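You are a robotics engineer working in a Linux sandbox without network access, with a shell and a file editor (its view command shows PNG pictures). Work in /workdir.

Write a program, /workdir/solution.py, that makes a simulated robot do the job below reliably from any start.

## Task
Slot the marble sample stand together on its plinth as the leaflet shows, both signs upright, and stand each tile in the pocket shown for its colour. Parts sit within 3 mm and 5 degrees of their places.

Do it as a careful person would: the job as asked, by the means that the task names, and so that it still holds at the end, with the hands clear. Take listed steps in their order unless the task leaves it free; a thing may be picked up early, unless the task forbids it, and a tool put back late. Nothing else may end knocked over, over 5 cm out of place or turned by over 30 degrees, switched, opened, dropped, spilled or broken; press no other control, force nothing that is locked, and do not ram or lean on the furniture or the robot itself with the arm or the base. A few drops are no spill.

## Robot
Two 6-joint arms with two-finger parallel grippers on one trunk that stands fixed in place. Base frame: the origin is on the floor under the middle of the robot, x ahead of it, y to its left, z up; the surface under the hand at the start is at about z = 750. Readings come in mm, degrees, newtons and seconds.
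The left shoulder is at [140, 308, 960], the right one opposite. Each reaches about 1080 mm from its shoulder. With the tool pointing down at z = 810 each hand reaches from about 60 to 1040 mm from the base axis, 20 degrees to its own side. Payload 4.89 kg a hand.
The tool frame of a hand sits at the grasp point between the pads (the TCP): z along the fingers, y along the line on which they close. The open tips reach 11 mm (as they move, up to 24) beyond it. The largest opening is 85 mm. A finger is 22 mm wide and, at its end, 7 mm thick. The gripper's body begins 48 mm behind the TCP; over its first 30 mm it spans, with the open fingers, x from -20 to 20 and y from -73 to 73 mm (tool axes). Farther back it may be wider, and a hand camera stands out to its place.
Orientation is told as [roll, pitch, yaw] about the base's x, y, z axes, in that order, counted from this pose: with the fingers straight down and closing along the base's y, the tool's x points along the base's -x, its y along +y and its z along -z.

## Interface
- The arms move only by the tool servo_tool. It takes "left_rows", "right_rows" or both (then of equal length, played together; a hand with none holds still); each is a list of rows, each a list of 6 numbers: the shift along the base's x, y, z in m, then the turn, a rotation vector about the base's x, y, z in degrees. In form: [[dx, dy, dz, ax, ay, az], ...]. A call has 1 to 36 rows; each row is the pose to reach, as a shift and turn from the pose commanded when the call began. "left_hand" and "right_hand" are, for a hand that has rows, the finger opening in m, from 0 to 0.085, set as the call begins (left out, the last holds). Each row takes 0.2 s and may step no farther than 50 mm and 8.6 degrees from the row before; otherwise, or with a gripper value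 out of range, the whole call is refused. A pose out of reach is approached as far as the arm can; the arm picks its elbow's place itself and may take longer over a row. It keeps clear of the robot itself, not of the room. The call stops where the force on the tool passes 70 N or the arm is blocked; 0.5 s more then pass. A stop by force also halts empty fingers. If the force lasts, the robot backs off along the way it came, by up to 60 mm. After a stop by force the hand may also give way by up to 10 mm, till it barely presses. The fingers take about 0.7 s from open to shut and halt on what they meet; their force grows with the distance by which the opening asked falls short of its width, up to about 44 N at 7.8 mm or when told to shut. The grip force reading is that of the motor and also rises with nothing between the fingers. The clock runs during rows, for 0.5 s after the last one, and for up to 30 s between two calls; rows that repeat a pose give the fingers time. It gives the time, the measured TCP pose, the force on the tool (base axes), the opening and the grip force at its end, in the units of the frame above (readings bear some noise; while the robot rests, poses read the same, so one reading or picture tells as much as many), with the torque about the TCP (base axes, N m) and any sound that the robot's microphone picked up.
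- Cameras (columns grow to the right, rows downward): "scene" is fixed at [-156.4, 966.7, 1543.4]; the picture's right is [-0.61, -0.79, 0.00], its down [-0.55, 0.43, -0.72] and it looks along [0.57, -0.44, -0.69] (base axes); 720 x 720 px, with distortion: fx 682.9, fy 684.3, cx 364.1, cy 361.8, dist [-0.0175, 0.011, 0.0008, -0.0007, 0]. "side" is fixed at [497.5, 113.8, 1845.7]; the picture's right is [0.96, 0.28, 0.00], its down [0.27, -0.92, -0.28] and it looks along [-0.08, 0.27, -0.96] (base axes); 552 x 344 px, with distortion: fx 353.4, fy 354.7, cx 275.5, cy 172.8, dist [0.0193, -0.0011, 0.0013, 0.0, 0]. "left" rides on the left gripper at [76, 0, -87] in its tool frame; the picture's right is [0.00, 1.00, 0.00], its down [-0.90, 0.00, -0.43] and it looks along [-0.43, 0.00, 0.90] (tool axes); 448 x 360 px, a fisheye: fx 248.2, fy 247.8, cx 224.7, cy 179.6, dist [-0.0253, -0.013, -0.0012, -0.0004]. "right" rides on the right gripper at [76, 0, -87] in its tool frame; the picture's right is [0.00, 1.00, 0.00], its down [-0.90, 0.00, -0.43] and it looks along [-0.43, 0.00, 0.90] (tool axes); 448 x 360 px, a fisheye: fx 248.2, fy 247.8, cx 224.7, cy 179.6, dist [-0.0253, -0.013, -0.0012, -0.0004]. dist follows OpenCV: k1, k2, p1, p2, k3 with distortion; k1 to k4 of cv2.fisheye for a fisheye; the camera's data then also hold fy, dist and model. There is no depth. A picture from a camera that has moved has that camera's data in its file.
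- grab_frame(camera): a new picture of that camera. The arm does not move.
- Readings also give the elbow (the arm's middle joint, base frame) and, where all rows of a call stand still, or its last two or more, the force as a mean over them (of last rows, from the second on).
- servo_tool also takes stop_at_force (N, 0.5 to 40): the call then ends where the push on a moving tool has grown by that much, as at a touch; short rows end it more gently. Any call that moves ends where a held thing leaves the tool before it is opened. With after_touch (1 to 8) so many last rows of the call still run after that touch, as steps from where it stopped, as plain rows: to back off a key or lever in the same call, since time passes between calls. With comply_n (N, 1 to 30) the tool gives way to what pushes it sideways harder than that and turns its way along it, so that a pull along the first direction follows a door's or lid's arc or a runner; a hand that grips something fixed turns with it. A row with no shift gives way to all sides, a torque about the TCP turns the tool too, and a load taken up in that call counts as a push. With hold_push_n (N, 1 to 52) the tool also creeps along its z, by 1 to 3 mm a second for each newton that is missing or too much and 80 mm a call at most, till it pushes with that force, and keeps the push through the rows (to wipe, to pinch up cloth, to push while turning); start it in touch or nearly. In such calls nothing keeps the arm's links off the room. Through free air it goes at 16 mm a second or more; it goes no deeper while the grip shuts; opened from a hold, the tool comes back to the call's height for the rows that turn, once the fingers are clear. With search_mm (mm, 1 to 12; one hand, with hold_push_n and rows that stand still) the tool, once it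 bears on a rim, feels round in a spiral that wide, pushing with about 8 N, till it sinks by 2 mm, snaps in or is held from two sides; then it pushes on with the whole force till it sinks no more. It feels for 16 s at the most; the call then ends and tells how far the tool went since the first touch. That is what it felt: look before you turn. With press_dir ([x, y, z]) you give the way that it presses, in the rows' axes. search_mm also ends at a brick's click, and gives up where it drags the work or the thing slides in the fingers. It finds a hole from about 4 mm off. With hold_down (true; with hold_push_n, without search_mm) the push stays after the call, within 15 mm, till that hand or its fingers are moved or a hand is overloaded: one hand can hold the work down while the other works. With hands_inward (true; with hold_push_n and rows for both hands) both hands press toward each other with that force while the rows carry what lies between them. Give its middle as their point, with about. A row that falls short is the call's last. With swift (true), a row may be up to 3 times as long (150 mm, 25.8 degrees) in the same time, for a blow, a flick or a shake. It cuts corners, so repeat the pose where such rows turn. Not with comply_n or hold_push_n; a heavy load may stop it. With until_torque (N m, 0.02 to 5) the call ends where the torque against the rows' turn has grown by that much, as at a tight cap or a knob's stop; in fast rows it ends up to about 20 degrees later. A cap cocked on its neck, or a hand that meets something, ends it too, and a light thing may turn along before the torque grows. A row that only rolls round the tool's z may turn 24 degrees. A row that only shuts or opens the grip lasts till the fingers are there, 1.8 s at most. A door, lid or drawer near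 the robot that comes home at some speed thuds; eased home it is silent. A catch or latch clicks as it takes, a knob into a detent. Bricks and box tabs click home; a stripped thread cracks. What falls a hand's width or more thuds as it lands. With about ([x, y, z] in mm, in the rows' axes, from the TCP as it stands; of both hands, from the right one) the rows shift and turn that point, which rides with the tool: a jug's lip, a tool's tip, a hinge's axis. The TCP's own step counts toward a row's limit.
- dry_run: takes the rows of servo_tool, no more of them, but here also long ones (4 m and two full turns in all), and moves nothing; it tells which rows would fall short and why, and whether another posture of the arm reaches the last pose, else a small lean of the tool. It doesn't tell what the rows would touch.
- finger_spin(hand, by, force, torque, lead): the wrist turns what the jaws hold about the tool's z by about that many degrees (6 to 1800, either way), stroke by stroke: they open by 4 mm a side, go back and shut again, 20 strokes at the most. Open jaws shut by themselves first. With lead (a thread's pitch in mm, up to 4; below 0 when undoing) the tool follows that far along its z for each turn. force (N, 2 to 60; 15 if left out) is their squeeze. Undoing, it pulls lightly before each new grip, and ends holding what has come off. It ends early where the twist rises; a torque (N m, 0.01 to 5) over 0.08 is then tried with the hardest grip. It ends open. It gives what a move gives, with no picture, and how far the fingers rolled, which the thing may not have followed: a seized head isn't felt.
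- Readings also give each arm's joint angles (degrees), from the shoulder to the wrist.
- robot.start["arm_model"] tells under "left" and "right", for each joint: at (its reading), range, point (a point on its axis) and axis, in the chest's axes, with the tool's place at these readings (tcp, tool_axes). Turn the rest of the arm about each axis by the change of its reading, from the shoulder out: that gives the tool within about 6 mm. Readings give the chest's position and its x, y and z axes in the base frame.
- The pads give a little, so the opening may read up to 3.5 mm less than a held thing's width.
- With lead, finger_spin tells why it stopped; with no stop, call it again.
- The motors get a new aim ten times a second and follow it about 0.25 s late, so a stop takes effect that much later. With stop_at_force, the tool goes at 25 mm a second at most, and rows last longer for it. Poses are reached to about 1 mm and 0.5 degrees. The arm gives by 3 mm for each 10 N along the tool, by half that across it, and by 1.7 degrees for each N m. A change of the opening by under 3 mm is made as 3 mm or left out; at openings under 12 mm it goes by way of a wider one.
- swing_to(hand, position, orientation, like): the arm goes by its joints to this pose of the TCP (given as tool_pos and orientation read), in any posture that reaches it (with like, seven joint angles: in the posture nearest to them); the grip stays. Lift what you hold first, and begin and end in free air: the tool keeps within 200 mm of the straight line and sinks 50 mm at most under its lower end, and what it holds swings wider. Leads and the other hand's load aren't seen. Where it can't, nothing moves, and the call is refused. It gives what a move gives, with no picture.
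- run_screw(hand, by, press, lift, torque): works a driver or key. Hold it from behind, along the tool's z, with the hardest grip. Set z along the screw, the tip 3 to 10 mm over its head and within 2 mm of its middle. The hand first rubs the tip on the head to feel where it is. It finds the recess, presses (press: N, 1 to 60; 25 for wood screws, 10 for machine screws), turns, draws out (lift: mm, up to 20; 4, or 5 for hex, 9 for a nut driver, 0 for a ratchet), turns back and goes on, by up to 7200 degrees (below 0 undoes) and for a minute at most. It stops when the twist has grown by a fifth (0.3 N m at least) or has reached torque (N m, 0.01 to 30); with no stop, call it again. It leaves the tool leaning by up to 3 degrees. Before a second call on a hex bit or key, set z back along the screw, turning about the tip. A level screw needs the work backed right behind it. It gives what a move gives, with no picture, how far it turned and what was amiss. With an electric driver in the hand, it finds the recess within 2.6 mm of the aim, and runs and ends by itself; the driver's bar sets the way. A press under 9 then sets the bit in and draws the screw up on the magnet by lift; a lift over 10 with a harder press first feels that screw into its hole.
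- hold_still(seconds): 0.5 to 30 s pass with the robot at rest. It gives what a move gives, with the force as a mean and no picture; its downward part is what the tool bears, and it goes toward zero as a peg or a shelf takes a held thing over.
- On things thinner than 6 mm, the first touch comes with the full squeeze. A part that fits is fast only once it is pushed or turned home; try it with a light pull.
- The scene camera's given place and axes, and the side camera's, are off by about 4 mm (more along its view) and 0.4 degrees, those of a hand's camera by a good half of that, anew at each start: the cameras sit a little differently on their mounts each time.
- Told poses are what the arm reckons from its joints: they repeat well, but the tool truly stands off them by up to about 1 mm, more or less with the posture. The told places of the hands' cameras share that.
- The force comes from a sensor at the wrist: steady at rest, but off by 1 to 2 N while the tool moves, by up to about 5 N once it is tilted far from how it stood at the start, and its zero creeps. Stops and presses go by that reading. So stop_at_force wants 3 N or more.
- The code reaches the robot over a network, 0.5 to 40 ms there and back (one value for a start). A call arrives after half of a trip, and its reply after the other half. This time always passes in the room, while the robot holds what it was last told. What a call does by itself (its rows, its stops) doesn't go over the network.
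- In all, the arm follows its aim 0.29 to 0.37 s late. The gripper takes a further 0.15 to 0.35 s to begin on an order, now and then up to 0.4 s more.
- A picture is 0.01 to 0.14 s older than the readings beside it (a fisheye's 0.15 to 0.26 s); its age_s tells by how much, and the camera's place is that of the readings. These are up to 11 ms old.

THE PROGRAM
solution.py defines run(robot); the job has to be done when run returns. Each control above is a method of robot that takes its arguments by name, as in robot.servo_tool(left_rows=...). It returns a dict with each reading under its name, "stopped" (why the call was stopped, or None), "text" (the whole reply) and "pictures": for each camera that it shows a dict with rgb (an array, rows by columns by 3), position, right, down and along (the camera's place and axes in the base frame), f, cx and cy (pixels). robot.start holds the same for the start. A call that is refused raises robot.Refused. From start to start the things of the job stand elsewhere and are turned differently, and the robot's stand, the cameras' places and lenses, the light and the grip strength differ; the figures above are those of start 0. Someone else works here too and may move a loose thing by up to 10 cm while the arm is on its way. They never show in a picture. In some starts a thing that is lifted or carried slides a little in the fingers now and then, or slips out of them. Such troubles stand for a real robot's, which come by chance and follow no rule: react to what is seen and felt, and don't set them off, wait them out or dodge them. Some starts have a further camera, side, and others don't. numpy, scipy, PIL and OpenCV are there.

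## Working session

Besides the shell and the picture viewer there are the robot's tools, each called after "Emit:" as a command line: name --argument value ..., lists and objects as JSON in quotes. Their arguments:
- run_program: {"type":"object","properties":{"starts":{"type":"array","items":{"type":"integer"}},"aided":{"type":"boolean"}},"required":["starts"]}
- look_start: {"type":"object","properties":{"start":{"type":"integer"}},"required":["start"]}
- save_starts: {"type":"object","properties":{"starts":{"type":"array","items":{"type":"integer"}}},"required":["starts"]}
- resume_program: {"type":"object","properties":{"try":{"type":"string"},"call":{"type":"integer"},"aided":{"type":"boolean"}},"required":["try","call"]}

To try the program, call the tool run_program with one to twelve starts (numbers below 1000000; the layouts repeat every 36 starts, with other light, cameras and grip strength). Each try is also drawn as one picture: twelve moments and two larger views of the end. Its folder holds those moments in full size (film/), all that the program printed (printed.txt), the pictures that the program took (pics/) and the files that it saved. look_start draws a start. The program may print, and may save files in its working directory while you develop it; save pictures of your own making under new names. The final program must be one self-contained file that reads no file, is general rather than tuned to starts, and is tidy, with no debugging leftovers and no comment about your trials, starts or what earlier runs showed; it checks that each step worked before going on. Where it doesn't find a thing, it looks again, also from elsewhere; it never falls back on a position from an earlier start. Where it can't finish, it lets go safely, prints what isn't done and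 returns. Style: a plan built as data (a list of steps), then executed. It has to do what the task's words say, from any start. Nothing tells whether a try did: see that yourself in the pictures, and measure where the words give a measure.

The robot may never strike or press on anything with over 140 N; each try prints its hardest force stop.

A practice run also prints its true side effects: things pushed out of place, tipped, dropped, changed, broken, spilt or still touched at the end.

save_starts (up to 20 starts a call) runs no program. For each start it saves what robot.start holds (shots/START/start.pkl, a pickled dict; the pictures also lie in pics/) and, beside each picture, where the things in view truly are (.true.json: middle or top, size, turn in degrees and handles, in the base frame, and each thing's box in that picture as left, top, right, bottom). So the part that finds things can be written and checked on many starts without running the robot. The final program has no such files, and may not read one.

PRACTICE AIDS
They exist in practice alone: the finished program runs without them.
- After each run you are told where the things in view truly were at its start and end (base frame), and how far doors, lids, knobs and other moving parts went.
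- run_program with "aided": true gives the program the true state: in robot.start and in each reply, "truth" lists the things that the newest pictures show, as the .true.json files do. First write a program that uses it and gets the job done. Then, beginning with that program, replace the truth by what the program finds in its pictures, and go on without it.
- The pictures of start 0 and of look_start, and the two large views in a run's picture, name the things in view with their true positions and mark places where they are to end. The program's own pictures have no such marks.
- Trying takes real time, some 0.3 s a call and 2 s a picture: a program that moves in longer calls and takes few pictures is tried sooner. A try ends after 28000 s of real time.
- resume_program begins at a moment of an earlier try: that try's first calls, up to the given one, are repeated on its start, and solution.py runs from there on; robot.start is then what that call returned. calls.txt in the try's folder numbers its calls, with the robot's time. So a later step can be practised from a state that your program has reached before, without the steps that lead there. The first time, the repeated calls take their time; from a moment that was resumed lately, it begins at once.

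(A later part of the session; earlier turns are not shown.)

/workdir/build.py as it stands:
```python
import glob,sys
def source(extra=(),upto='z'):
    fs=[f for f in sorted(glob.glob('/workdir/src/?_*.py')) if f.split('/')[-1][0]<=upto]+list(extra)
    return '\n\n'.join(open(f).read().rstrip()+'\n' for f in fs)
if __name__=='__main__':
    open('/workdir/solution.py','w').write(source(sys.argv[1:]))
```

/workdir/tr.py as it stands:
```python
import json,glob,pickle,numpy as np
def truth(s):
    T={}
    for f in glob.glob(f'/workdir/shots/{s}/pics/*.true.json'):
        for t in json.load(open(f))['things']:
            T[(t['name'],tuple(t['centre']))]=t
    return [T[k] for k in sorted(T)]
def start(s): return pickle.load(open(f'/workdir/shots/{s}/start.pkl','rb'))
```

Emit:
run_program --starts '[31,32,33,34,35]' --aided true

```text
start 31: the program ran to its end; ended at 1045 s after 576 calls; force stops 0; side effects: ms sign was dropped, not set down; ms black was dropped, not set down; ms plate was dropped, not set down; ms rail0 was dropped, not set down; ms cheek0 was dropped, not set down; ms green was dropped, not set down; picture: runs/018_start31/film.png
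truly, at the start (base frame, mm): slate plinth middle [499.0, 482.0, 760.0], turned -91.0 degrees; stepped side middle [543.0, 894.0, 829.0], turned -101.0 degrees; stepped side middle [508.0, 105.0, 829.0], turned -90.0 degrees; sample rail middle [347.0, 831.0, 774.0], turned -101.0 degrees; white marble tile middle [543.0, 280.0, 784.0], turned -90.0 degrees; pink marble tile middle [474.0, 827.0, 784.0], turned -101.0 degrees; yellow marble tile middle [483.0, 185.0, 784.0], turned -90.0 degrees; sample rail middle [403.0, 820.0, 774.0], turned -101.0 degrees; red marble tile middle [524.0, 720.0, 784.0], turned -101.0 degrees; green marble tile middle [423.0, 280.0, 784.0], turned -90.0 degrees; blue marble tile middle [542.0, 813.0, 784.0], turned -101.0 degrees; sample rail middle [337.0, 145.0, 774.0], turned -113.0 degrees; orange marble tile middle [543.0, 185.0, 784.0], turned -90.0 degrees; purple marble tile middle [483.0, 280.0, 784.0], turned -90.0 degrees; black marble tile middle [455.0, 733.0, 784.0], turned -101.0 degrees; header sign middle [608.0, 205.0, 779.0], turned -90.0 degrees
truly, at the end (base frame, mm): slate plinth middle [499.0, 482.0, 760.0], turned -91.0 degrees; stepped side middle [505.0, 375.0, 833.0], turned -91.0 degrees; stepped side middle [507.0, 591.0, 833.0], turned -91.0 degrees; sample rail middle [498.0, 482.0, 811.0], turned -91.0 degrees; white marble tile middle [462.0, 549.0, 816.0], turned -90.0 degrees; pink marble tile middle [461.0, 483.0, 816.0], turned -90.0 degrees; yellow marble tile middle [461.0, 417.0, 816.0], turned -90.0 degrees; sample rail middle [533.0, 482.0, 835.0], turned 89.0 degrees; red marble tile middle [498.0, 548.0, 840.0], turned 90.0 degrees; green marble tile middle [498.0, 482.0, 840.0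], turned -91.0 degrees; blue marble tile middle [497.0, 416.0, 840.0], turned -91.0 degrees; sample rail middle [461.0, 483.0, 787.0], turned 89.0 degrees; orange marble tile middle [534.0, 548.0, 864.0], turned -90.0 degrees; purple marble tile middle [534.0, 482.0, 864.0], turned -91.0 degrees; black marble tile middle [533.0, 416.0, 864.0], turned -90.0 degrees; header sign middle [592.0, 398.0, 770.0], turned -87.0 degrees

start 32: the program ran to its end; ended at 1247 s after 651 calls; force stops 0; side effects: ms purple was dropped, not set down; ms black was dropped, not set down; ms plate was dropped, not set down; ms orange was dropped, not set down; picture: runs/018_start32/film.png
truly, at the start (base frame, mm): slate plinth middle [441.0, 452.0, 760.0], turned -84.0 degrees; stepped side middle [466.0, 850.0, 829.0], turned -93.0 degrees; stepped side middle [442.0, 49.0, 829.0], turned -97.0 degrees; sample rail middle [278.0, 827.0, 774.0], turned -91.0 degrees; white marble tile middle [496.0, 218.0, 784.0], turned -97.0 degrees; pink marble tile middle [406.0, 774.0, 784.0], turned -93.0 degrees; yellow marble tile middle [426.0, 131.0, 784.0], turned -97.0 degrees; sample rail middle [337.0, 758.0, 774.0], turned -93.0 degrees; red marble tile middle [471.0, 675.0, 784.0], turned -93.0 degrees; green marble tile middle [377.0, 232.0, 784.0], turned -97.0 degrees; blue marble tile middle [476.0, 770.0, 784.0], turned -93.0 degrees; sample rail middle [309.0, 164.0, 774.0], turned -97.0 degrees; orange marble tile middle [486.0, 124.0, 784.0], turned -97.0 degrees; purple marble tile middle [437.0, 225.0, 784.0], turned -97.0 degrees; black marble tile middle [401.0, 679.0, 784.0], turned -93.0 degrees; header sign middle [552.0, 136.0,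 779.0], turned -97.0 degrees
truly, at the end (base frame, mm): slate plinth middle [441.0, 452.0, 760.0], turned -84.0 degrees; stepped side middle [436.0, 560.0, 833.0], turned -84.0 degrees; stepped side middle [460.0, 345.0, 833.0], turned -84.0 degrees; sample rail middle [404.0, 448.0, 787.0], turned -84.0 degrees; white marble tile middle [397.0, 513.0, 816.0], turned -84.0 degrees; pink marble tile middle [404.0, 448.0, 816.0], turned 96.0 degrees; yellow marble tile middle [411.0, 382.0, 816.0], turned -83.0 degrees; sample rail middle [440.0, 452.0, 811.0], turned 96.0 degrees; red marble tile middle [432.0, 518.0, 840.0], turned -83.0 degrees; green marble tile middle [440.0, 452.0, 840.0], turned -84.0 degrees; blue marble tile middle [447.0, 386.0, 840.0], turned 96.0 degrees; sample rail middle [475.0, 455.0, 835.0], turned -84.0 degrees; orange marble tile middle [468.0, 521.0, 864.0], turned -83.0 degrees; purple marble tile middle [476.0, 456.0, 864.0], turned -84.0 degrees; black marble tile middle [483.0, 390.0, 864.0], turned -84.0 degrees; header sign middle [500.0, 459.0, 911.0], turned 96.0 degrees
[1247s #651 v192] The stand is complete.

start 33: the program ran to its end; ended at 1472 s after 798 calls; force stops 0; side effects: ms sign was dropped, not set down; ms cheek0 was dropped, not set down; ms green was dropped, not set down; ms plate was dropped, not set down; picture: runs/018_start33/film.png
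truly, at the start (base frame, mm): slate plinth middle [514.0, 494.0, 760.0], turned -87.0 degrees; stepped side middle [548.0, 884.0, 829.0], turned -99.0 degrees; stepped side middle [494.0, 102.0, 829.0], turned -93.0 degrees; sample rail middle [322.0, 760.0, 774.0], turned -103.0 degrees; white marble tile middle [538.0, 275.0, 784.0], turned -93.0 degrees; pink marble tile middle [481.0, 814.0, 784.0], turned -99.0 degrees; yellow marble tile middle [473.0, 183.0, 784.0], turned -93.0 degrees; sample rail middle [410.0, 805.0, 774.0], turned -99.0 degrees; red marble tile middle [534.0, 709.0, 784.0], turned -99.0 degrees; green marble tile middle [418.0, 281.0, 784.0], turned -93.0 degrees; blue marble tile middle [550.0, 803.0, 784.0], turned -99.0 degrees; sample rail middle [331.0, 215.0, 774.0], turned -112.0 degrees; orange marble tile middle [533.0, 180.0, 784.0], turned -93.0 degrees; purple marble tile middle [478.0, 278.0, 784.0], turned -93.0 degrees; black marble tile middle [465.0, 721.0, 784.0], turned -99.0 degrees; header sign middle [599.0, 197.0, 779.0], turned -93.0 degrees
truly, at the end (base frame, mm): slate plinth middle [514.0, 494.0, 760.0], turned -87.0 degrees; stepped side middle [514.0, 602.0, 833.0], turned -87.0 degrees; stepped side middle [526.0, 386.0, 833.0], turned -87.0 degrees; sample rail middle [512.0, 493.0, 811.0], turned 93.0 degrees; white marble tile middle [473.0, 557.0, 816.0], turned -87.0 degrees; pink marble tile middle [476.0, 491.0, 816.0], turned -87.0 degrees; yellow marble tile middle [480.0, 425.0, 816.0], turned 93.0 degrees; sample rail middle [547.0, 496.0, 835.0], turned -87.0 degrees; red marble tile middle [508.0, 559.0, 840.0], turned -86.0 degrees; green marble tile middle [512.0, 493.0, 840.0],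 turned 93.0 degrees; blue marble tile middle [516.0, 428.0, 840.0], turned -87.0 degrees; sample rail middle [476.0, 491.0, 787.0], turned 93.0 degrees; orange marble tile middle [543.0, 562.0, 864.0], turned -87.0 degrees; purple marble tile middle [548.0, 496.0, 864.0], turned -87.0 degrees; black marble tile middle [551.0, 430.0, 864.0], turned -86.0 degrees; header sign middle [630.0, 271.0, 762.0], turned -93.0 degrees

start 34: the program ran to its end; ended at 1162 s after 612 calls; force stops 0; side effects: ms plate was dropped, not set down; ms sign was dropped, not set down; ms pink was dropped, not set down; ms cheek1 was dropped, not set down; ms yellow was dropped, not set down; ms rail1 was dropped, not set down; picture: runs/018_start34/film.png
truly, at the start (base frame, mm): slate plinth middle [612.0, 355.0, 760.0], turned 172.0 degrees; stepped side middle [643.0, 767.0, 829.0], turned -86.0 degrees; stepped side middle [614.0, -8.0, 829.0], turned -86.0 degrees; sample rail middle [440.0, 611.0, 774.0], turned -85.0 degrees; white marble tile middle [637.0, 169.0, 784.0], turned -86.0 degrees; pink marble tile middle [593.0, 683.0, 784.0], turned -86.0 degrees; yellow marble tile middle [584.0, 70.0, 784.0], turned -86.0 degrees; sample rail middle [522.0, 697.0, 774.0], turned 86.0 degrees; red marble tile middle [669.0, 593.0, 784.0], turned -86.0 degrees; green marble tile middle [517.0, 161.0, 784.0], turned -86.0 degrees; blue marble tile middle [663.0, 688.0, 784.0], turned -86.0 degrees; sample rail middle [463.0, 82.0, 774.0], turned -86.0 degrees; orange marble tile middle [644.0, 74.0, 784.0], turned -86.0 degrees; purple marble tile middle [577.0, 165.0, 784.0], turned -86.0 degrees; black marble tile middle [599.0, 589.0, 784.0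], turned -86.0 degrees; header sign middle [707.0, 99.0, 779.0], turned -86.0 degrees
truly, at the end (base frame, mm): slate plinth middle [612.0, 355.0, 760.0], turned 172.0 degrees; stepped side middle [504.0, 364.0, 833.0], turned 172.0 degrees; stepped side middle [718.0, 333.0, 833.0], turned 171.0 degrees; sample rail middle [618.0, 392.0, 787.0], turned -8.0 degrees; white marble tile middle [683.0, 382.0, 816.0], turned 172.0 degrees; pink marble tile middle [618.0, 392.0, 816.0], turned -8.0 degrees; yellow marble tile middle [553.0, 402.0, 816.0], turned -9.0 degrees; sample rail middle [607.0, 321.0, 835.0], turned 172.0 degrees; red marble tile middle [678.0, 347.0, 840.0], turned 172.0 degrees; green marble tile middle [613.0, 357.0, 840.0], turned 171.0 degrees; blue marble tile middle [548.0, 366.0, 840.0], turned 172.0 degrees; sample rail middle [613.0, 357.0, 811.0], turned -8.0 degrees; orange marble tile middle [672.0, 312.0, 864.0], turned 172.0 degrees; purple marble tile middle [607.0, 321.0, 864.0], turned 172.0 degrees; black marble tile middle [542.0, 331.0, 864.0], turned 171.0 degrees; header sign middle [602.0, 300.0, 918.0], turned -7.0 degrees
[1162s #612 v178] The stand is complete.

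start 35: the program ran to its end; ended at 1667 s after 824 calls; force stops 0; side effects: ms sign was dropped, not set down; ms purple was dropped, not set down; ms plate was dropped, not set down; ms black was dropped, not set down; ms orange was dropped, not set down; ms cheek0 was dropped, not set down; picture: runs/018_start35/film.png
truly, at the start (base frame, mm): slate plinth middle [469.0, 500.0, 760.0], turned -120.0 degrees; stepped side middle [493.0, 895.0, 829.0], turned -90.0 degrees; stepped side middle [457.0, 100.0, 829.0], turned -90.0 degrees; sample rail middle [296.0, 759.0, 774.0], turned 93.0 degrees; white marble tile middle [492.0, 275.0, 784.0], turned -90.0 degrees; pink marble tile middle [438.0, 815.0, 784.0], turned -90.0 degrees; yellow marble tile middle [432.0, 180.0, 784.0], turned -90.0 degrees; sample rail middle [370.0, 795.0, 774.0], turned -90.0 degrees; red marble tile middle [508.0, 720.0, 784.0], turned -90.0 degrees; green marble tile middle [372.0, 275.0, 784.0], turned -90.0 degrees; blue marble tile middle [508.0, 815.0, 784.0], turned -90.0 degrees; sample rail middle [312.0, 200.0, 774.0], turned -90.0 degrees; orange marble tile middle [492.0, 180.0, 784.0], turned -90.0 degrees; purple marble tile middle [432.0, 275.0, 784.0], turned -90.0 degrees; black marble tile middle [438.0, 720.0, 784.0], turned -90.0 degrees; header sign middle [557.0, 200.0, 779.0], turned -90.0 degrees
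truly, at the end (base frame, mm): slate plinth middle [469.0, 500.0, 760.0], turned -120.0 degrees; stepped side middle [528.0, 590.0, 833.0], turned -120.0 degrees; stepped side middle [420.0, 403.0, 833.0], turned -120.0 degrees; sample rail middle [498.0, 483.0, 835.0], turned -120.0 degrees; white marble tile middle [469.0, 576.0, 816.0], turned -120.0 degrees; pink marble tile middle [436.0, 519.0, 816.0], turned 60.0 degrees; yellow marble tile middle [403.0, 462.0, 816.0], turned -120.0 degrees; sample rail middle [467.0, 501.0, 811.0], turned 60.0 degrees; red marble tile middle [500.0, 558.0, 840.0], turned -120.0 degrees; green marble tile middle [467.0, 501.0, 840.0], turned -120.0 degrees; blue marble tile middle [434.0, 444.0, 840.0], turned 59.0 degrees; sample rail middle [436.0, 519.0, 787.0], turned 60.0 degrees; orange marble tile middle [532.0, 539.0, 864.0], turned 60.0 degrees; purple marble tile middle [499.0, 483.0, 864.0], turned -120.0 degrees; black marble tile middle [466.0, 426.0, 864.0], turned 60.0 degrees; header sign middle [520.0, 470.0, 911.0], turned 60.0 degrees
[1667s #824 v263] The stand is complete.
```

```bash
cd /workdir; cat tb.sh nt.sh; ./tb.sh 018 2>&1 | cut -c1-200 | tail -90
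```

```text
#!/bin/bash
# tb.sh RUN [N] [STARTS]: troubles of a run, repeats folded
for d in $(ls -d runs/$1_start${3:-*} | sort -t t -k3 -n); do echo "== ${d#runs/}"; grep -E '!!| seek \[.+\]|HAND|STAGE' $d/notes.txt | sed -E 's/  */ /g; s/ !! //; s/^ //; s/: the (left|right) arm was stopped: stopped in/:/; s/; the commanded.*//; s/the //g; s/ tip \(.*//; s/ #[0-9]+//; s/ has slid.*/ slid/; s/ drop0.0//' | uniq -c -f2 | sed -E 's/^ *1 //; s/^ *([0-9]+) /\1x /' | cut -c1-100 | head -${2:-40}; done
#!/bin/bash
# nt.sh RUNDIR PATTERN [N]: the notes of the step(s) that match
awk -v p="$2" '/^\[/{on=($0~p)} on' runs/$1/notes.txt | head -${3:-30} | sed 's/  */ /g; s/-0\.0/0/g; s/0\.0/0/g' | cut -c1-150
== 018_start31
[92s v10] brass plate: DEV DROP at (432.9 444.2 949.3)
[210s v29] right side: DEV DROP at (513.3 494.1 1010.6)
[328s v47] middle rail: DEV DROP at (485.4 511.5 943.9)
[391s v58] middle rail: rail slid
[476s v70] header sign: DEV DROP at (572.3 402.7 961.0)
4x [499s v75] header sign: no way is found to take header sign
[567s v90] GAVE UP header sign could not be fitted
[605s v97] orange tile: DEV DROP at (535.6 507.9 966.9)
[673s v109] black tile: DEV DROP at (513.8 494.8 966.2)
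[688s v113] black tile l STAGE c8.5 w54
[864s v145] green tile: DEV DROP at (448.0 347.7 930.4)
[883s v149] green tile l STAGE c13.1 w54
[1045s v181] ~~~~~~~~^^^^^^^
== 018_start32
[96s v10] brass plate: DEV DROP at (360.6 137.1 948.5)
[121s v15] brass plate <rail> l STAGE c3.9 w22
[168s v21] brass plate l HAND c19.4 w26
[325s v42] right side: DEV DROP at (449.9 197.1 915.0)
[426s v60] middle rail: rail is not where it was
[465s v66] middle rail: DEV DROP at (354.0 627.3 884.1)
[599s v84] header sign: DEV DROP at (552.0 136.5 893.5)
[682s v97] orange tile: DEV DROP at (483.7 164.1 989.7)
[696s v101] orange tile l STAGE c4.3 w12
[794s v115] black tile: DEV DROP at (420.9 606.3 989.6)
[841s v123] black tile l STAGE c23.8 w54
[926s v137] purple tile: DEV DROP at (456.4 340.8 990.0)
[942s v141] purple tile l HAND c27.3 w60
[1247s v192] The stand is complete.
== 018_start33
[93s v10] brass plate: DEV DROP at (420.7 269.5 949.1)
[132s v18] brass plate <rail> l STAGE c9.4 w22
[178s v25] brass plate: brass plate is not where it was
[204s v30] brass plate <purple tile> l STAGE c4.2 w12
[222s v32] brass plate: row 10 (left hand): arm was blocked (forearm on something outside)
[240s v36] brass plate <purple tile> l STAGE c4.2 w12
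[253s v38] brass plate: row 10 (left hand): arm was blocked (forearm on something outside)
[296s v46] brass plate <purple tile> l STAGE c4.4 w54
[308s v48] brass plate: row 8 (left hand): arm was blocked (forearm on something outside)
[326s v52] brass plate <purple tile> l STAGE c5.3 w12
[366s v58] brass plate <rail> l STAGE c8.0 w22
[393s v60] brass plate: DEV DROP at (377.6 405.4 903.5)
[412s v64] brass plate l HAND c31.0 w26
[529s v79] left side: DEV DROP at (527.5 723.4 1010.5)
[579s v88] left side: stand did not show where it was expected
[600s v93] right side: side is not where it was
[788s v123] header sign: DEV DROP at (592.9 271.6 961.2)
4x [809s v128] header sign: no way is found to take header sign
[862s v143] GAVE UP header sign could not be fitted
[940s v156] black tile: DEV DROP at (541.0 465.8 966.4)
[1199s v208] green tile: DEV DROP at (495.8 459.3 952.2)
[1220s v212] green tile l STAGE c9.3 w54
[1293s v226] white tile: header sign is not where it was
[1358s v239] yellow tile: DEV DROP at (475.4 224.0 894.2)
[1377s v243] yellow tile l STAGE c8.1 w54
[1472s v263] ~~~~~~~~^^^^^^^
== 018_start34
[96s v10] brass plate: DEV DROP at (519.5 49.9 915.6)
[182s v23] left side: DEV DROP at (630.0 62.8 1011.9)
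[264s v34] left side l STAGE c19.9 w56
[476s v66] back rail: rail is not where it was
[510s v72] back rail: DEV DROP at (523.4 551.6 944.3)
[589s v84] header sign: DEV DROP at (626.0 257.2 957.5)
[613s v89] header sign l HAND c19.7 w50
[839s v123] red tile: red tile slid
[941s v141] white tile: DEV DROP at (665.6 295.4 989.8)
[1018s v153] yellow tile: DEV DROP at (568.7 219.5 990.5)
[1097s v165] pink tile: DEV DROP at (593.1 683.0 929.8)
[1162s v178] The stand is complete.
== 018_start35
[100s v10] brass plate: DEV DROP at (376.9 246.0 949.1)
[147s v18] brass plate <yellow tile> l STAGE c3.5 w12
[182s v24] brass plate l HAND c19.0 w26
[309s v39] left side: DEV DROP at (523.6 627.5 1011.1)
[473s v63] middle rail: DEV DROP at (457.8 528.4 872.7)
[593s v87] seek ['rail']
[605s v89] middle rail: rail is not where it was
[797s v117] header sign: DEV DROP at (556.8 199.2 927.6)
[879s v130] orange tile: DEV DROP at (526.8 500.4 989.8)
[900s v134] orange tile l STAGE c12.4 w60
[986s v148] black tile: DEV DROP at (450.3 593.1 989.4)
[1102s v170] seek ['red tile', 'black tile']
[1102s v170] black tile: no way is found to take black tile
[1214s v190] black tile l HAND c16.4 w12
[1334s v205] purple tile: DEV DROP at (440.2 274.8 968.6)
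[1378s v213] purple tile l STAGE c13.5 w54
[1667s v263] The stand is complete.
```

```bash
cd /workdir && cat src/b_parts.py
```

```text
# ---------------------------------------------------------------- the kit
# Every part has its origin in the middle of its foot: x to the right, y to the back, z up.

TABLE_Z = 750.0
PLAY = 1.2
PLINTH_TOP, SIDE_SLOT, PLATE_SLOT, POCKET, NOTCH = 20.0, 12.0, 10.0, 13.0, 8.0
TRAY_TOP, TRAY_SLOT = 12.0, 8.0
IN_SLOT = (TRAY_TOP - TRAY_SLOT,)
SIDE_X, SIDE_Y, PLATE_Y = 108.0, 5.75, -64.75
SEATS = [(-44.0, 24.0), (-8.0, 48.0), (28.0, 72.0)]
FORK = (53.5, 136.0)
POCKETS_X = (-66.0, 0.0, 66.0)
CHART_SCALE, LEAFLET_LEAN, LEAFLET_FOOT = 0.465, 60.0, 8.0


def standing(size, x=0.0, y=0.0, z=0.0):
    return box(size, (x, y, z + size[2] / 2))


def notches():
    return [standing((10 + PLAY, 30, NOTCH), x) for x in (-SIDE_X, SIDE_X)]


def leaflet_shape():
    """The sheet, with its view from above as a flat relief whose middle is the origin."""
    rows = [y + SIDE_Y for y, _ in SEATS]
    chart = [standing((260, 146.5, 0.4))] + [standing((244, 22, 0.8), 0, y) for y in rows]
    tiles = [standing((55, 13, 1), x, y, 0.4) for y in rows for x in POCKETS_X]
    return Shape([span((-314, 106), (-45, 252), (-0.5, 0)), *CHART_SCALE * np.array(chart)], CHART_SCALE * np.array(tiles))


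@dataclass(eq=False)
class Kind:
    """A part's shape and colour, half turns that leave it the same, where to hold it, and how high it comes in the kit."""
    shape: Shape
    colour: tuple
    flips: tuple = ()
    holds: tuple = ()
    levels: tuple = (0,)
    stance: tuple = (0, 0, 0)

    @cached_property
    def symmetries(self):
        middle = frame(self.shape.centre)
        return [np.eye(4)] + [middle @ frame(rotation=turn(180 * axis)) @ inverse(middle) for axis in self.flips]

    @cached_property
    def attitudes(self):
        """The part's poses on a level surface at the origin, the upright one first."""
        rotations = turn([self.stance, 90 * X, -90 * X, 180 * X, 90 * Y, -90 * Y])
        return [frame((*-(r @ self.shape.centre)[:2], -(self.shape.corners @ r[2]).min()), r) for r in rotations]

    @cached_property
    def rests(self):
        """The attitudes that look different from each other."""
        poses = []
        for pose in self.attitudes:
            if not any(np.allclose((pose @ symmetry)[2, :3], p[2, :3]) for symmetry in self.symmetries for p in poses):
                poses.append(pose)
        return poses

    @cached_property
    def pivot(self):
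        """The centre of mass."""
        boxes = self.shape.boxes
        return np.average(boxes.mean(axis=1), axis=0, weights=np.prod(boxes[:, 1] - boxes[:, 0], axis=1))

    @cached_property
    def stands(self):
        """The attitudes in which the part stands by itself, each with the lean that would tip it."""
        found = []
        for pose in self.attitudes:
            points, middle = apply(pose, self.shape.points), apply(pose, self.pivot)
            foot = points[points[:, 2] < 0.01, :2] - middle[:2]
            found.append((pose, np.degrees(np.arctan2(min(*foot.max(axis=0), *-foot.min(axis=0)), middle[2]))))
        return [(pose, tipping) for pose, tipping in found if tipping > 4]


PLINTH = Kind(
    Shape([standing((260, 146.5, PLINTH_TOP))],
          [standing((10 + PLAY, 125 + PLAY, SIDE_SLOT), x, SIDE_Y, PLINTH_TOP - SIDE_SLOT) for x in (-SIDE_X, SIDE_X)]
          + [standing((90 + PLAY, 5 + PLAY, PLATE_SLOT), 0, PLATE_Y, PLINTH_TOP - PLATE_SLOT)], rounding=0.12),
    colour=(86, 92, 87))
PLATE = Kind(
    Shape([standing((90, 5, 26))], step=2), colour=(100, 74, 22), flips=(Z,), levels=IN_SLOT,
    holds=[(Y, [(x, 0, z) for x in (-30, -15, 0, 15, 30) for z in (9, 13, 17)]),
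           (Z, [(x, y, 13) for x in (-35, -20, 0, 20, 35) for y in (-8, -1.2, 1.2, 8)])])
SIDE = Kind(
    Shape([span((-5, 5), (front, 62.5), (0, top)) for front, top in ((-62.5, 32), (-26, 56), (10, 80), (44.5, 150))],
          [standing((12, 22 + PLAY, 150), 0, y, z) for y, z in SEATS] + [standing((12, 6 + PLAY, 50), 0, *FORK)],
          rounding=0.22),
    colour=(60, 39, 22), levels=IN_SLOT,
    holds=[(X, [(0, 26, 50), (0, 14, 52), (0, 0, 30), (0, -10, 28), (0, 45, 55), (0, 45, 35),
                (0, 53.5, 120), (0, 53.5, 100), (0, 57, 120), (0, 50, 120), (0, 57, 90), (0, 50, 90)]),
           (Y, [(x, 53.5, z) for x in (-3, 3, -8, 8) for z in (68, 95, 120)]),
           (Z, [(x, y, 16) for x in (-3, 3, -8, 8) for y in (-58, -22)])])
RAIL = Kind(
    Shape([standing((244, 22, 25))],
          [standing((54 + PLAY, 12 + PLAY, POCKET), x, 0, 25 - POCKET) for x in POCKETS_X] + notches()),
    colour=(140, 118, 74), flips=(Z,), levels=(0, TRAY_TOP),
    holds=[(Y, [(x, 0, z) for x in (-85, -60, -30, 0, 30, 60, 85) for z in (8, 12.5, 17)]),
           (Z, [(x, y, 12.5) for x in (-60, -33, 33, 60) for y in (-3, 0, 3)])])
HEADER = Kind(
    Shape([standing((244, 6, 50))], notches()), colour=(36, 46, 30), flips=(Z,), levels=IN_SLOT,
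    holds=[(Y, [(x, 0, z) for x in (-85, -60, -35, 0, 35, 60, 85) for z in (18, 25, 32)]),
           (Z, [(x, y, 25) for x in (-60, -30, 30, 60) for y in (-8, -1.6, 1.6, 8)])])
TILE_SHAPE = Shape([standing((54, 12, 60))], step=2, rounding=0.38)
TILE_HOLDS = [(X, [(0, y, z) for y in (-3, 0, 3) for z in (12, 15, 24, 30, 36, 45, 48)]),
              (Y, [(0, 0, z) for z in (15, 30, 45)] + [(x, 0, 30) for x in (-12, 12)]),
              (Z, [(x, y, 30) for x in (-12, 0, 12) for y in (-3, 3)])]
TILES = {name: Kind(TILE_SHAPE, colour, (X, Y, Z), TILE_HOLDS, IN_SLOT) for name, colour in {
    'white': (160, 145, 122), 'pink': (175, 125, 110), 'yellow': (165, 132, 36),
    'red': (112, 40, 26), 'green': (46, 90, 56), 'blue': (54, 74, 105),
    'orange': (150, 80, 25), 'purple': (82, 56, 86), 'black': (42, 41, 33)}.items()}
TRAYS = [Kind(Shape([standing((260, depth, TRAY_TOP))], step=6), colour=(125, 97, 55), flips=(Z,)) for depth in (298, 282)]
LEAFLET = Kind(leaflet_shape(), colour=(150, 132, 108), levels=(LEAFLET_FOOT,), stance=LEAFLET_LEAN * X)


@dataclass(eq=False)
class Thing:
    """A body with its pose, told from its parent: the plinth, a hand, or nothing for the base frame.

    shown is the colour in which it was last seen; pictures show it where it lies now; doubt counts against its grip.
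    """
    name: str
    kind: Kind = None
    local: np.ndarray = None
    parent: object = None
    shown: np.ndarray = None
    last_seen: object = None
    pictures: list = field(default_factory=list)
    doubt: float = 0.0

    @property
    def known(self):
        return self.local is not None and getattr(self.parent, 'known', True)

    @property
    def pose(self):
        return self.local if self.parent is None else self.parent.pose @ self.local

    @property
    def centre(self):
        return apply(self.pose, self.kind.shape.centre)

    @property
    def heights(self):
        return apply(self.pose, self.kind.shape.corners)[:, 2]

    @property
    def solids(self):
        return blocks(self.kind.shape.boxes, self.pose)

    @property
    def floor(self):
        """The height below which a loose part may be hidden in a slot of its tray."""
        sunk = self.kind.holds and self.parent is None and np.ptp(self.heights) > 2 * TRAY_SLOT
        return self.heights.min() + TRAY_SLOT + 1 if sunk else 0.0

    def near(self, other, distance):
        sizes = sum(np.linalg.norm(thing.kind.shape.size) for thing in (self, other))
        return np.linalg.norm(self.centre - other.centre) < distance + sizes / 2

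    def put(self, pose, parent=None):
        self.parent, self.local = parent, pose if parent is None else inverse(parent.pose) @ pose
        self.pictures, self.doubt = [], 0.0

    def forget(self):
        self.last_seen = Thing(self.name, self.kind, self.pose)
        self.put(None)
```

```bash
cd /workdir && grep -A14 Traceback runs/018_start31/printed.txt | head -30; tail -c 900 runs/018_start31/notes.txt; echo ------; ./nt.sh 018_start34 'header' 60
```

```text
0/0
         [1045s #576 v181] stand 0.85 (0.0 0.0 -0.0)(0.0 -0.0 -0.0)
   [1045s #576 v181] seat the back rail True 0.53/0.53 (0.2 0.6 0.0)(0.0 0.0 0.1) ERR(0.1 1.1 -0.7)t0/0
  !! [1045s #576 v181]    ~~~~~~~~^^^^^^^
  File "solution.py", line 2159, in run
    for step in fitter.review(plan):
                ~~~~~~~~~~~~~^^^^^^
  File "solution.py", line 2128, in review
    return [step for step in plan if not scout.check_seat(step, views) and step not in bearing]
                                         ~~~~~~~~~~~~~~~~^^^^^^^^^^^^^
  File "solution.py", line 2225, in new
    r = old(self, *a, **k); after(self, r, *a, **k); return r
  File "solution.py", line 1523, in check_seat
    world, part, expected, fits = self.world, step.part, step.part.local, []
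                                                         ^^^^^^^^^^^^^^^
AttributeError: 'NoneType' object has no attribute 'local'

------
[570s #280 v82] the header sign l final c0.7 w6 drop0 tip (35.0 0 18.0) way (0 0 -1.0)
 [573s #282 v83] confirm 0.77 (0 0.7 -0.1)(-0.2 0 0) z2.8 tilt12.8 ERR(-0.3 0.1 -1.0)t14/13
 [576s #284 v84] confirm 0.77 (-0.1 -0.3 0.2)(-0.3 -0.1 0) z2.9 tilt12.4 ERR(-0.4 0 -0.8)t14/12
 [583s #287 v84] held w5.9 F (0.2 -0.1 -0.7)
 !! [589s #290 v84] the header sign: DEV DROP at (626.0 257.2 957.5)
 [613s #302 v89] read_sign (0.1 0.1 -0.4)(0 0.1 0)
 [613s #302 v89] seek []
[613s #302 v89] the header sign l HAND c19.7 w50 drop0 tip (-60 -1.6 25.0) way (0 -1.0 0)
 [618s #304 v90] confirm 0.63 (0.1 -0.1 0.2)(0.1 -0.2 -0.1) z9.4 tilt7.2 ERR(0.1 -0.6 0.6)t95/7
 [620s #306 v91] confirm 0.66 (-0.2 0 0.1)(0 0 0) z9.6 tilt7.1 ERR(-0.1 -0.6 0.6)t95/7
 [626s #309 v91] held w50 F (0.1 -0.6 -1.3)
 [631s #311 v92] in hand 0.77 (0.3 0 0.1)(0 -0.1 -0.2) ERR(-0.5 -1.2 0.4)t41/44
 [646s #317 v92] handed w5.9 F (-2.7 0.4 0.6)
 [662s #323 v93] in hand 0.67 (0 -0.1 0)(0 0 -0.2) ERR(-1.4 0.6 0.9)t0/0
 [665s #325 v94] in hand 0.68 (0 -0.1 0)(0 0 0) ERR(-1.2 0.4 0.8)t0/0
 [669s #326] stopped: stopped in row 14 (right hand): the force on the tool changed by as much as was asked; the commanded pose now lies on the row's 
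[686s #335 v96] the header sign l final c1.2 w6 drop0 tip (35.0 0 32.0) way (-0.4 0 -0.9)
 [692s #338 v97] confirm 0.70 (0.5 0 0)(0 0 -0.2) z-0.1 tilt0 ERR(0 0.1 0)t0/0
 [695s #340 v98] confirm 0.65 (-0.1 0 0)(0 0 0) z0 tilt0 ERR(-0.1 0.1 0)t0/0
 [701s #343 v98] held w5.9 F (-0.7 -0.3 -1.9)
 [704s #345 v99] in hand 0.68 (0 -0.1 0)(0 0 0) ERR(-0.3 -0.2 -0.1)t0/0
 [704s #345 v99] stand 0.91 (0 -0.6 0.1)(0 0 0)
 [706s #347 v100] in hand 0.70 (0 0 0)(0 0 0) ERR(-0.4 0.7 0.4)t0/0
 [706s #347 v100] stand 0.88 (-0.1 -0.3 0.2)(0 0 0)
 [708s #348 v100] give 0.1 F (0.3 0 0) M (0 0.4 0.2) at (0.3 -0.4 24.6 0.3 0 18.9)
 [710s #349 v100] give 0 F (0.3 0.3 0.4) M (-0.5 0.4 -0.1) at (0.4 0.2 19.0 0.4 0.7 19.0)
 [712s #350 v100] give -0.1 F (0.1 -0.1 -0.5) M (0.1 -0.1 0.2) at (0 0.1 16.7 0 0.5 16.7)
 [713s #351 v100] give -0.1 F (0.3 0.2 -0.3) M (-0.6 0.2 -0.3) at (0 0 16.1 -0.3 0.4 4.7)
 [715s #352 v100] give -0.2 F (0.4 -0.6 0.1) M (0.7 0.5 0.5) at (0.3 0.1 5.0 0.3 0.1 5.0)
 [717s #353 v100] give 0 F (0.3 0.1 -0.2) M (-0.3 0 -0.1) at (0 0.1 3.0 0 0.2 2.6)
 [718s #355 v101] in hand 0.74 (0 0.1 0)(0 0.1 0) ERR(-0.1 0.3 -0.2)t0/0
 [725s #359 v102] stand 0.86 (0.1 0.2 -0.5)(0 0 0.1)
 [725s #359 v102] stand 0.86 (0 0 0)(0 0 0)
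 [725s #359 v102] seat the header sign True 0.72/0.72 (-0.1 -0.3 0)(0 0 0.1) ERR(-0.1 0.5 0)t0/0
```

```bash
cd /workdir && cat lib.py ov.py signs.py
```

```text
import os; os.environ["OMP_NUM_THREADS"]=os.environ["OPENBLAS_NUM_THREADS"]="1"
import build,time,pickle,glob,sys,os
open('/tmp/sol_%d.py'%os.getpid(),'w').write(build.source())
exec(compile(build.source(),'/tmp/sol_%d.py'%os.getpid(),'exec'))
from show import sheet
import tr
np.set_printoptions(precision=2,suppress=True,linewidth=200)
class FakeRobot:
    def __init__(s,st): s.start=st
def draw(im,view,kind,pose,sc=1,col=(0,255,0)):
    P=apply(pose,kind.shape.points); P=P[~hidden(blocks(kind.shape.boxes,pose),view.eye,P)]
    for q in (view.project(P)+.5)*sc-.5: cv2.circle(im,tuple(np.round(np.clip(q,-999,9999)*16).astype(int)),10,col,-1,cv2.LINE_AA,4)
def canvas(view,sc=1): return cv2.resize(np.clip(view.rgb,0,255).astype(np.uint8),None,fx=sc,fy=sc,interpolation=cv2.INTER_CUBIC)
def kind_of(name):
    for k,v in (('plinth',PLINTH),('side',SIDE),('rail',RAIL),('header',HEADER),('plate',PLATE)):
        if k in name: return v
    return TILES[name.split()[0]] if 'tile' in name else None
def load_survey(s,run='008'):
    st,pics=pickle.load(open(f'runs/{run}_start{s}/survey.pkl','rb')); w=World(FakeRobot(st)); V=[]
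    for h,T,o,p,tag in pics:
        a=w.arms[h=='right']; a.pose=T; a.opening=o; v=View(p,a); v.tag=tag; v.hand=h; V.append(v)
    return w,V
def show_all(views,things,path='v/a.png',sc=1.6,cols=2):
    ims=[]
    for v in views:
        im=canvas(v,sc)
        for t,ch in outline(v,things).items():
            for q in (v.project(apply(t.pose,t.kind.shape.points[ch]))+.5)*sc-.5: cv2.circle(im,tuple(np.round(q*16).astype(int)),9,(0,255,255),-1,cv2.LINE_AA,4)
        ims.append(im)
    sheet(ims,cols,path)
def calibrated_(s):
    w,V=load_survey(s); ov=[v for v in V if v.tag in('over','cal')]
    r=max(Finder(PLINTH,PLINTH.rests[0],ov,[750.],w.random).search(np.array([500,200,0]),1000),key=lambda x:x[0]); w.plinth.put(r[1])
    free={w.plinth:np.array([5,5,.3,.1,.1,3])}; w.plinth.local[2,3]=750
    for a in w.arms: free[a.camera]=np.array([2.5,2.5,2.5,.25,.25,.25])
    refine(V,[w.plinth],free); return w,V
def room(s):
    T={t['name']:np.array(t['centre'],float) for t in tr.truth(s)}
    a,b=T['red marble tile'],T['white marble tile']; ex=unit((b-a)*(1,1,0)); ey=np.cross(Z,ex)
    return frame((a+b)/2*(1,1,0)+750*Z,np.array([ex,ey,Z]).T)
def rect(v,T,xs,ys,res):
    x=np.arange(*xs,res); y=np.arange(ys[1],ys[0],-res)
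    P=np.stack(np.broadcast_arrays(x[None],y[:,None],0.),-1); px=v.project(apply(T,P))
    return np.clip(v.colours(px)*v.framed(px)[...,None],0,255).astype(np.uint8)
def restore(w,state):
    every=[w.plinth,w.leaflet,*w.trays,*w.parts]; par={'plinth':w.plinth,'left':w.arms[0],'right':w.arms[1],None:None}
    for t,(l,p) in zip(every,state['things']): t.local=None if l is None else l.copy(); t.parent=par[p]
    for a,(c,b,cal,pose,aim,o) in zip(w.arms,state['arms']): a.camera.local=c.copy(); a.balance=b; a.calibrated=cal; a.pose=pose; a.aim=aim; a.opening=o
def load(run,s):
    L=pickle.load(open(f'runs/{run:03d}_start{s}/log.pkl','rb')); w=World(FakeRobot(L['start'])); restore(w,L['end']); return w,L
def view_of(w,L,k,state=True):
    e=L['views'][k]; a=w.arms[e['hand']=='right']
    if state: restore(w,e['state'])
    a.pose=e['pose']; a.opening=e['opening']; return View(e['pic'],a)
def against_truth(w,s,T=None):
    T=T or tr.truth(s); o=[]
    for p in [w.plinth]+w.parts:
        if not p.known: o.append(p.name+' ?'); continue
        c=[x for x in T if kind_of(x['name']) is p.kind]
        if c:
            x=min(c,key=lambda x:np.linalg.norm(p.centre-x['centre'])); d=p.centre-x['centre']
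            o.append(f"{p.name.split()[0]}({d[0]:.0f},{d[1]:.0f},{d[2]:.0f})"+(f"t{np.degrees(np.arccos(p.pose[2,2])):.0f}" if p.pose[2,2]<.9995 else ''))
    return ' '.join(o)
COLOURS=[['white','pink','yellow'],['red','green','blue'],['orange','purple','black']]
def describe(t,part,w):
    tool=t.target@t.hold; pick=part.pose@t.hold; I=inverse(w.plinth.pose)
    return (f"{t.arm.name[0]} {'final' if t.final else 'STAGE'} c{t.cost:.1f} w{t.width:.0f} tip{apply(inverse(part.kind.rests[0])@np.eye(4) if 0 else np.eye(4),apply(t.hold,(0,0,tip_reach(t.width)))).round().astype(int)} tilt{angle_between(pick[:3,2],-Z):.0f}/{angle_between(tool[:3,2],-Z):.0f} "
            f"cam{(apply(I@tool,CAMERA_MOUNT[:3,3])-apply(I,t.target[:3,3])).round().astype(int)} drop{t.drop}")
def after(w,L,k):
    """view k with the world as it was fitted to it (the state stored with the next picture)"""
    restore(w,L['views'][k+1]['state'] if k+1<len(L['views']) else L['end']); return view_of(w,L,k,False)
def overlay(v,things,sc=2):
    im=canvas(v,sc)
    for t,ch in outline(v,things).items():
        for q in (v.project(apply(t.pose,t.kind.shape.points[ch]))+.5)*sc-.5: cv2.circle(im,tuple(np.round(q*16).astype(int)),10,(0,255,255),-1,cv2.LINE_AA,4)
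    return im
def f1(v): return '(' + ' '.join(f'{x:.1f}' for x in np.ravel(v)) + ')'
def plan_view(w,extra=(),path='v/a.png',sc=0.8,mark=None):
    im=np.full((int(1100*sc),int(1300*sc),3),255,np.uint8)
    def px(p): return np.int32(np.stack([(750-p[...,1])*sc,(1100-p[...,0])*sc],-1))
    def poly(solids,col):
        for s in solids:
            C=s[0]+np.array(list(itertools.product((-1,1),repeat=3)))*s[4]@s[1:4]
            cv2.polylines(im,[cv2.convexHull(px(C))],True,col,1)
    for t in w.things: poly(t.solids,(255,0,0) if t is mark else (0,0,0))
    for s in extra: poly(s,(0,120,255))
    for a in w.arms: cv2.circle(im,tuple(map(int,px(a.base))),20,(0,0,255),2)
    if path: cv2.imwrite(path,im[...,::-1])
    return im
# ov.py RUN START k k ... : overlays as fitted
from lib import *
w,L=load(int(sys.argv[1]),int(sys.argv[2])); ims=[]; ks=sys.argv[3:]
for k in ks:
    v=after(w,L,int(k)); v.rgb=255*(v.rgb/255)**.75; ims.append(overlay(v,w.things,2 if len(ks)<=4 else 1.5))
sheet(ims,2 if len(ks)<=4 else 3,'v/a.png')
# signs.py RUN START...: best rectified view of each sign in its final place
from lib import *
ims=[]
for s in map(int,sys.argv[2:]):
    w,L=load(int(sys.argv[1]),s); row=[]
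    for idx,half,h in ((0,45,26),(1,122,50)):
        best=[]; ks=[k for k in range(len(L['views'])) if L['views'][k]['state']['things'][4+idx][1]=='plinth']
        ks=[k for k in ks if all(L['views'][j]['state']['things'][4+idx][1]=='plinth' for j in range(k,len(L['views'])))]
        for k in ks:
            v=after(w,L,k); p=w.parts[idx]
            for sign in (-1,1):
                n=sign*p.pose[:3,1]; d=v.eye-p.centre; f=n@unit(d)
                P=apply(p.pose,[(x,sign*3.2,z) for x in (-half*.6,0,half*.6) for z in (h*.6,h*.9)])
                if f>0.1 and v.framed(v.project(P)).all() and not hidden(np.vstack([v.fingers]+[t.solids for t in w.things]),v.eye,P).any(): best.append((f*f/np.linalg.norm(d)**2,k,sign))
        if not best: row.append(np.zeros((60,300,3),np.uint8)); continue
        _,k,sign=max(best); v=after(w,L,k); p=w.parts[idx]
        res=.3 if idx==0 else .8
        x=-sign*np.arange(-half,half,res); z=np.arange(h,0,-res)
        P=apply(p.pose,np.stack(np.broadcast_arrays(x[None],sign*2.5,z[:,None]),-1)); c=v.colours(v.project(P))
        if idx==0: g=c[8:50,20:-20].mean(2); c=(c-c[8:50,20:-20].mean((0,1)))*35/g.std()+128
        im=cv2.resize(np.clip(c,0,255).astype(np.uint8),(300,60)); cv2.putText(im,str(s),(2,55),0,.4,(255,255,255)); row.append(im)
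    ims.append(np.hstack(row))
sheet(ims,2,'v/a.png')
```

```bash
cd /workdir && python ov.py 18 34 89 92 98 102
```

```text
(no output)
```

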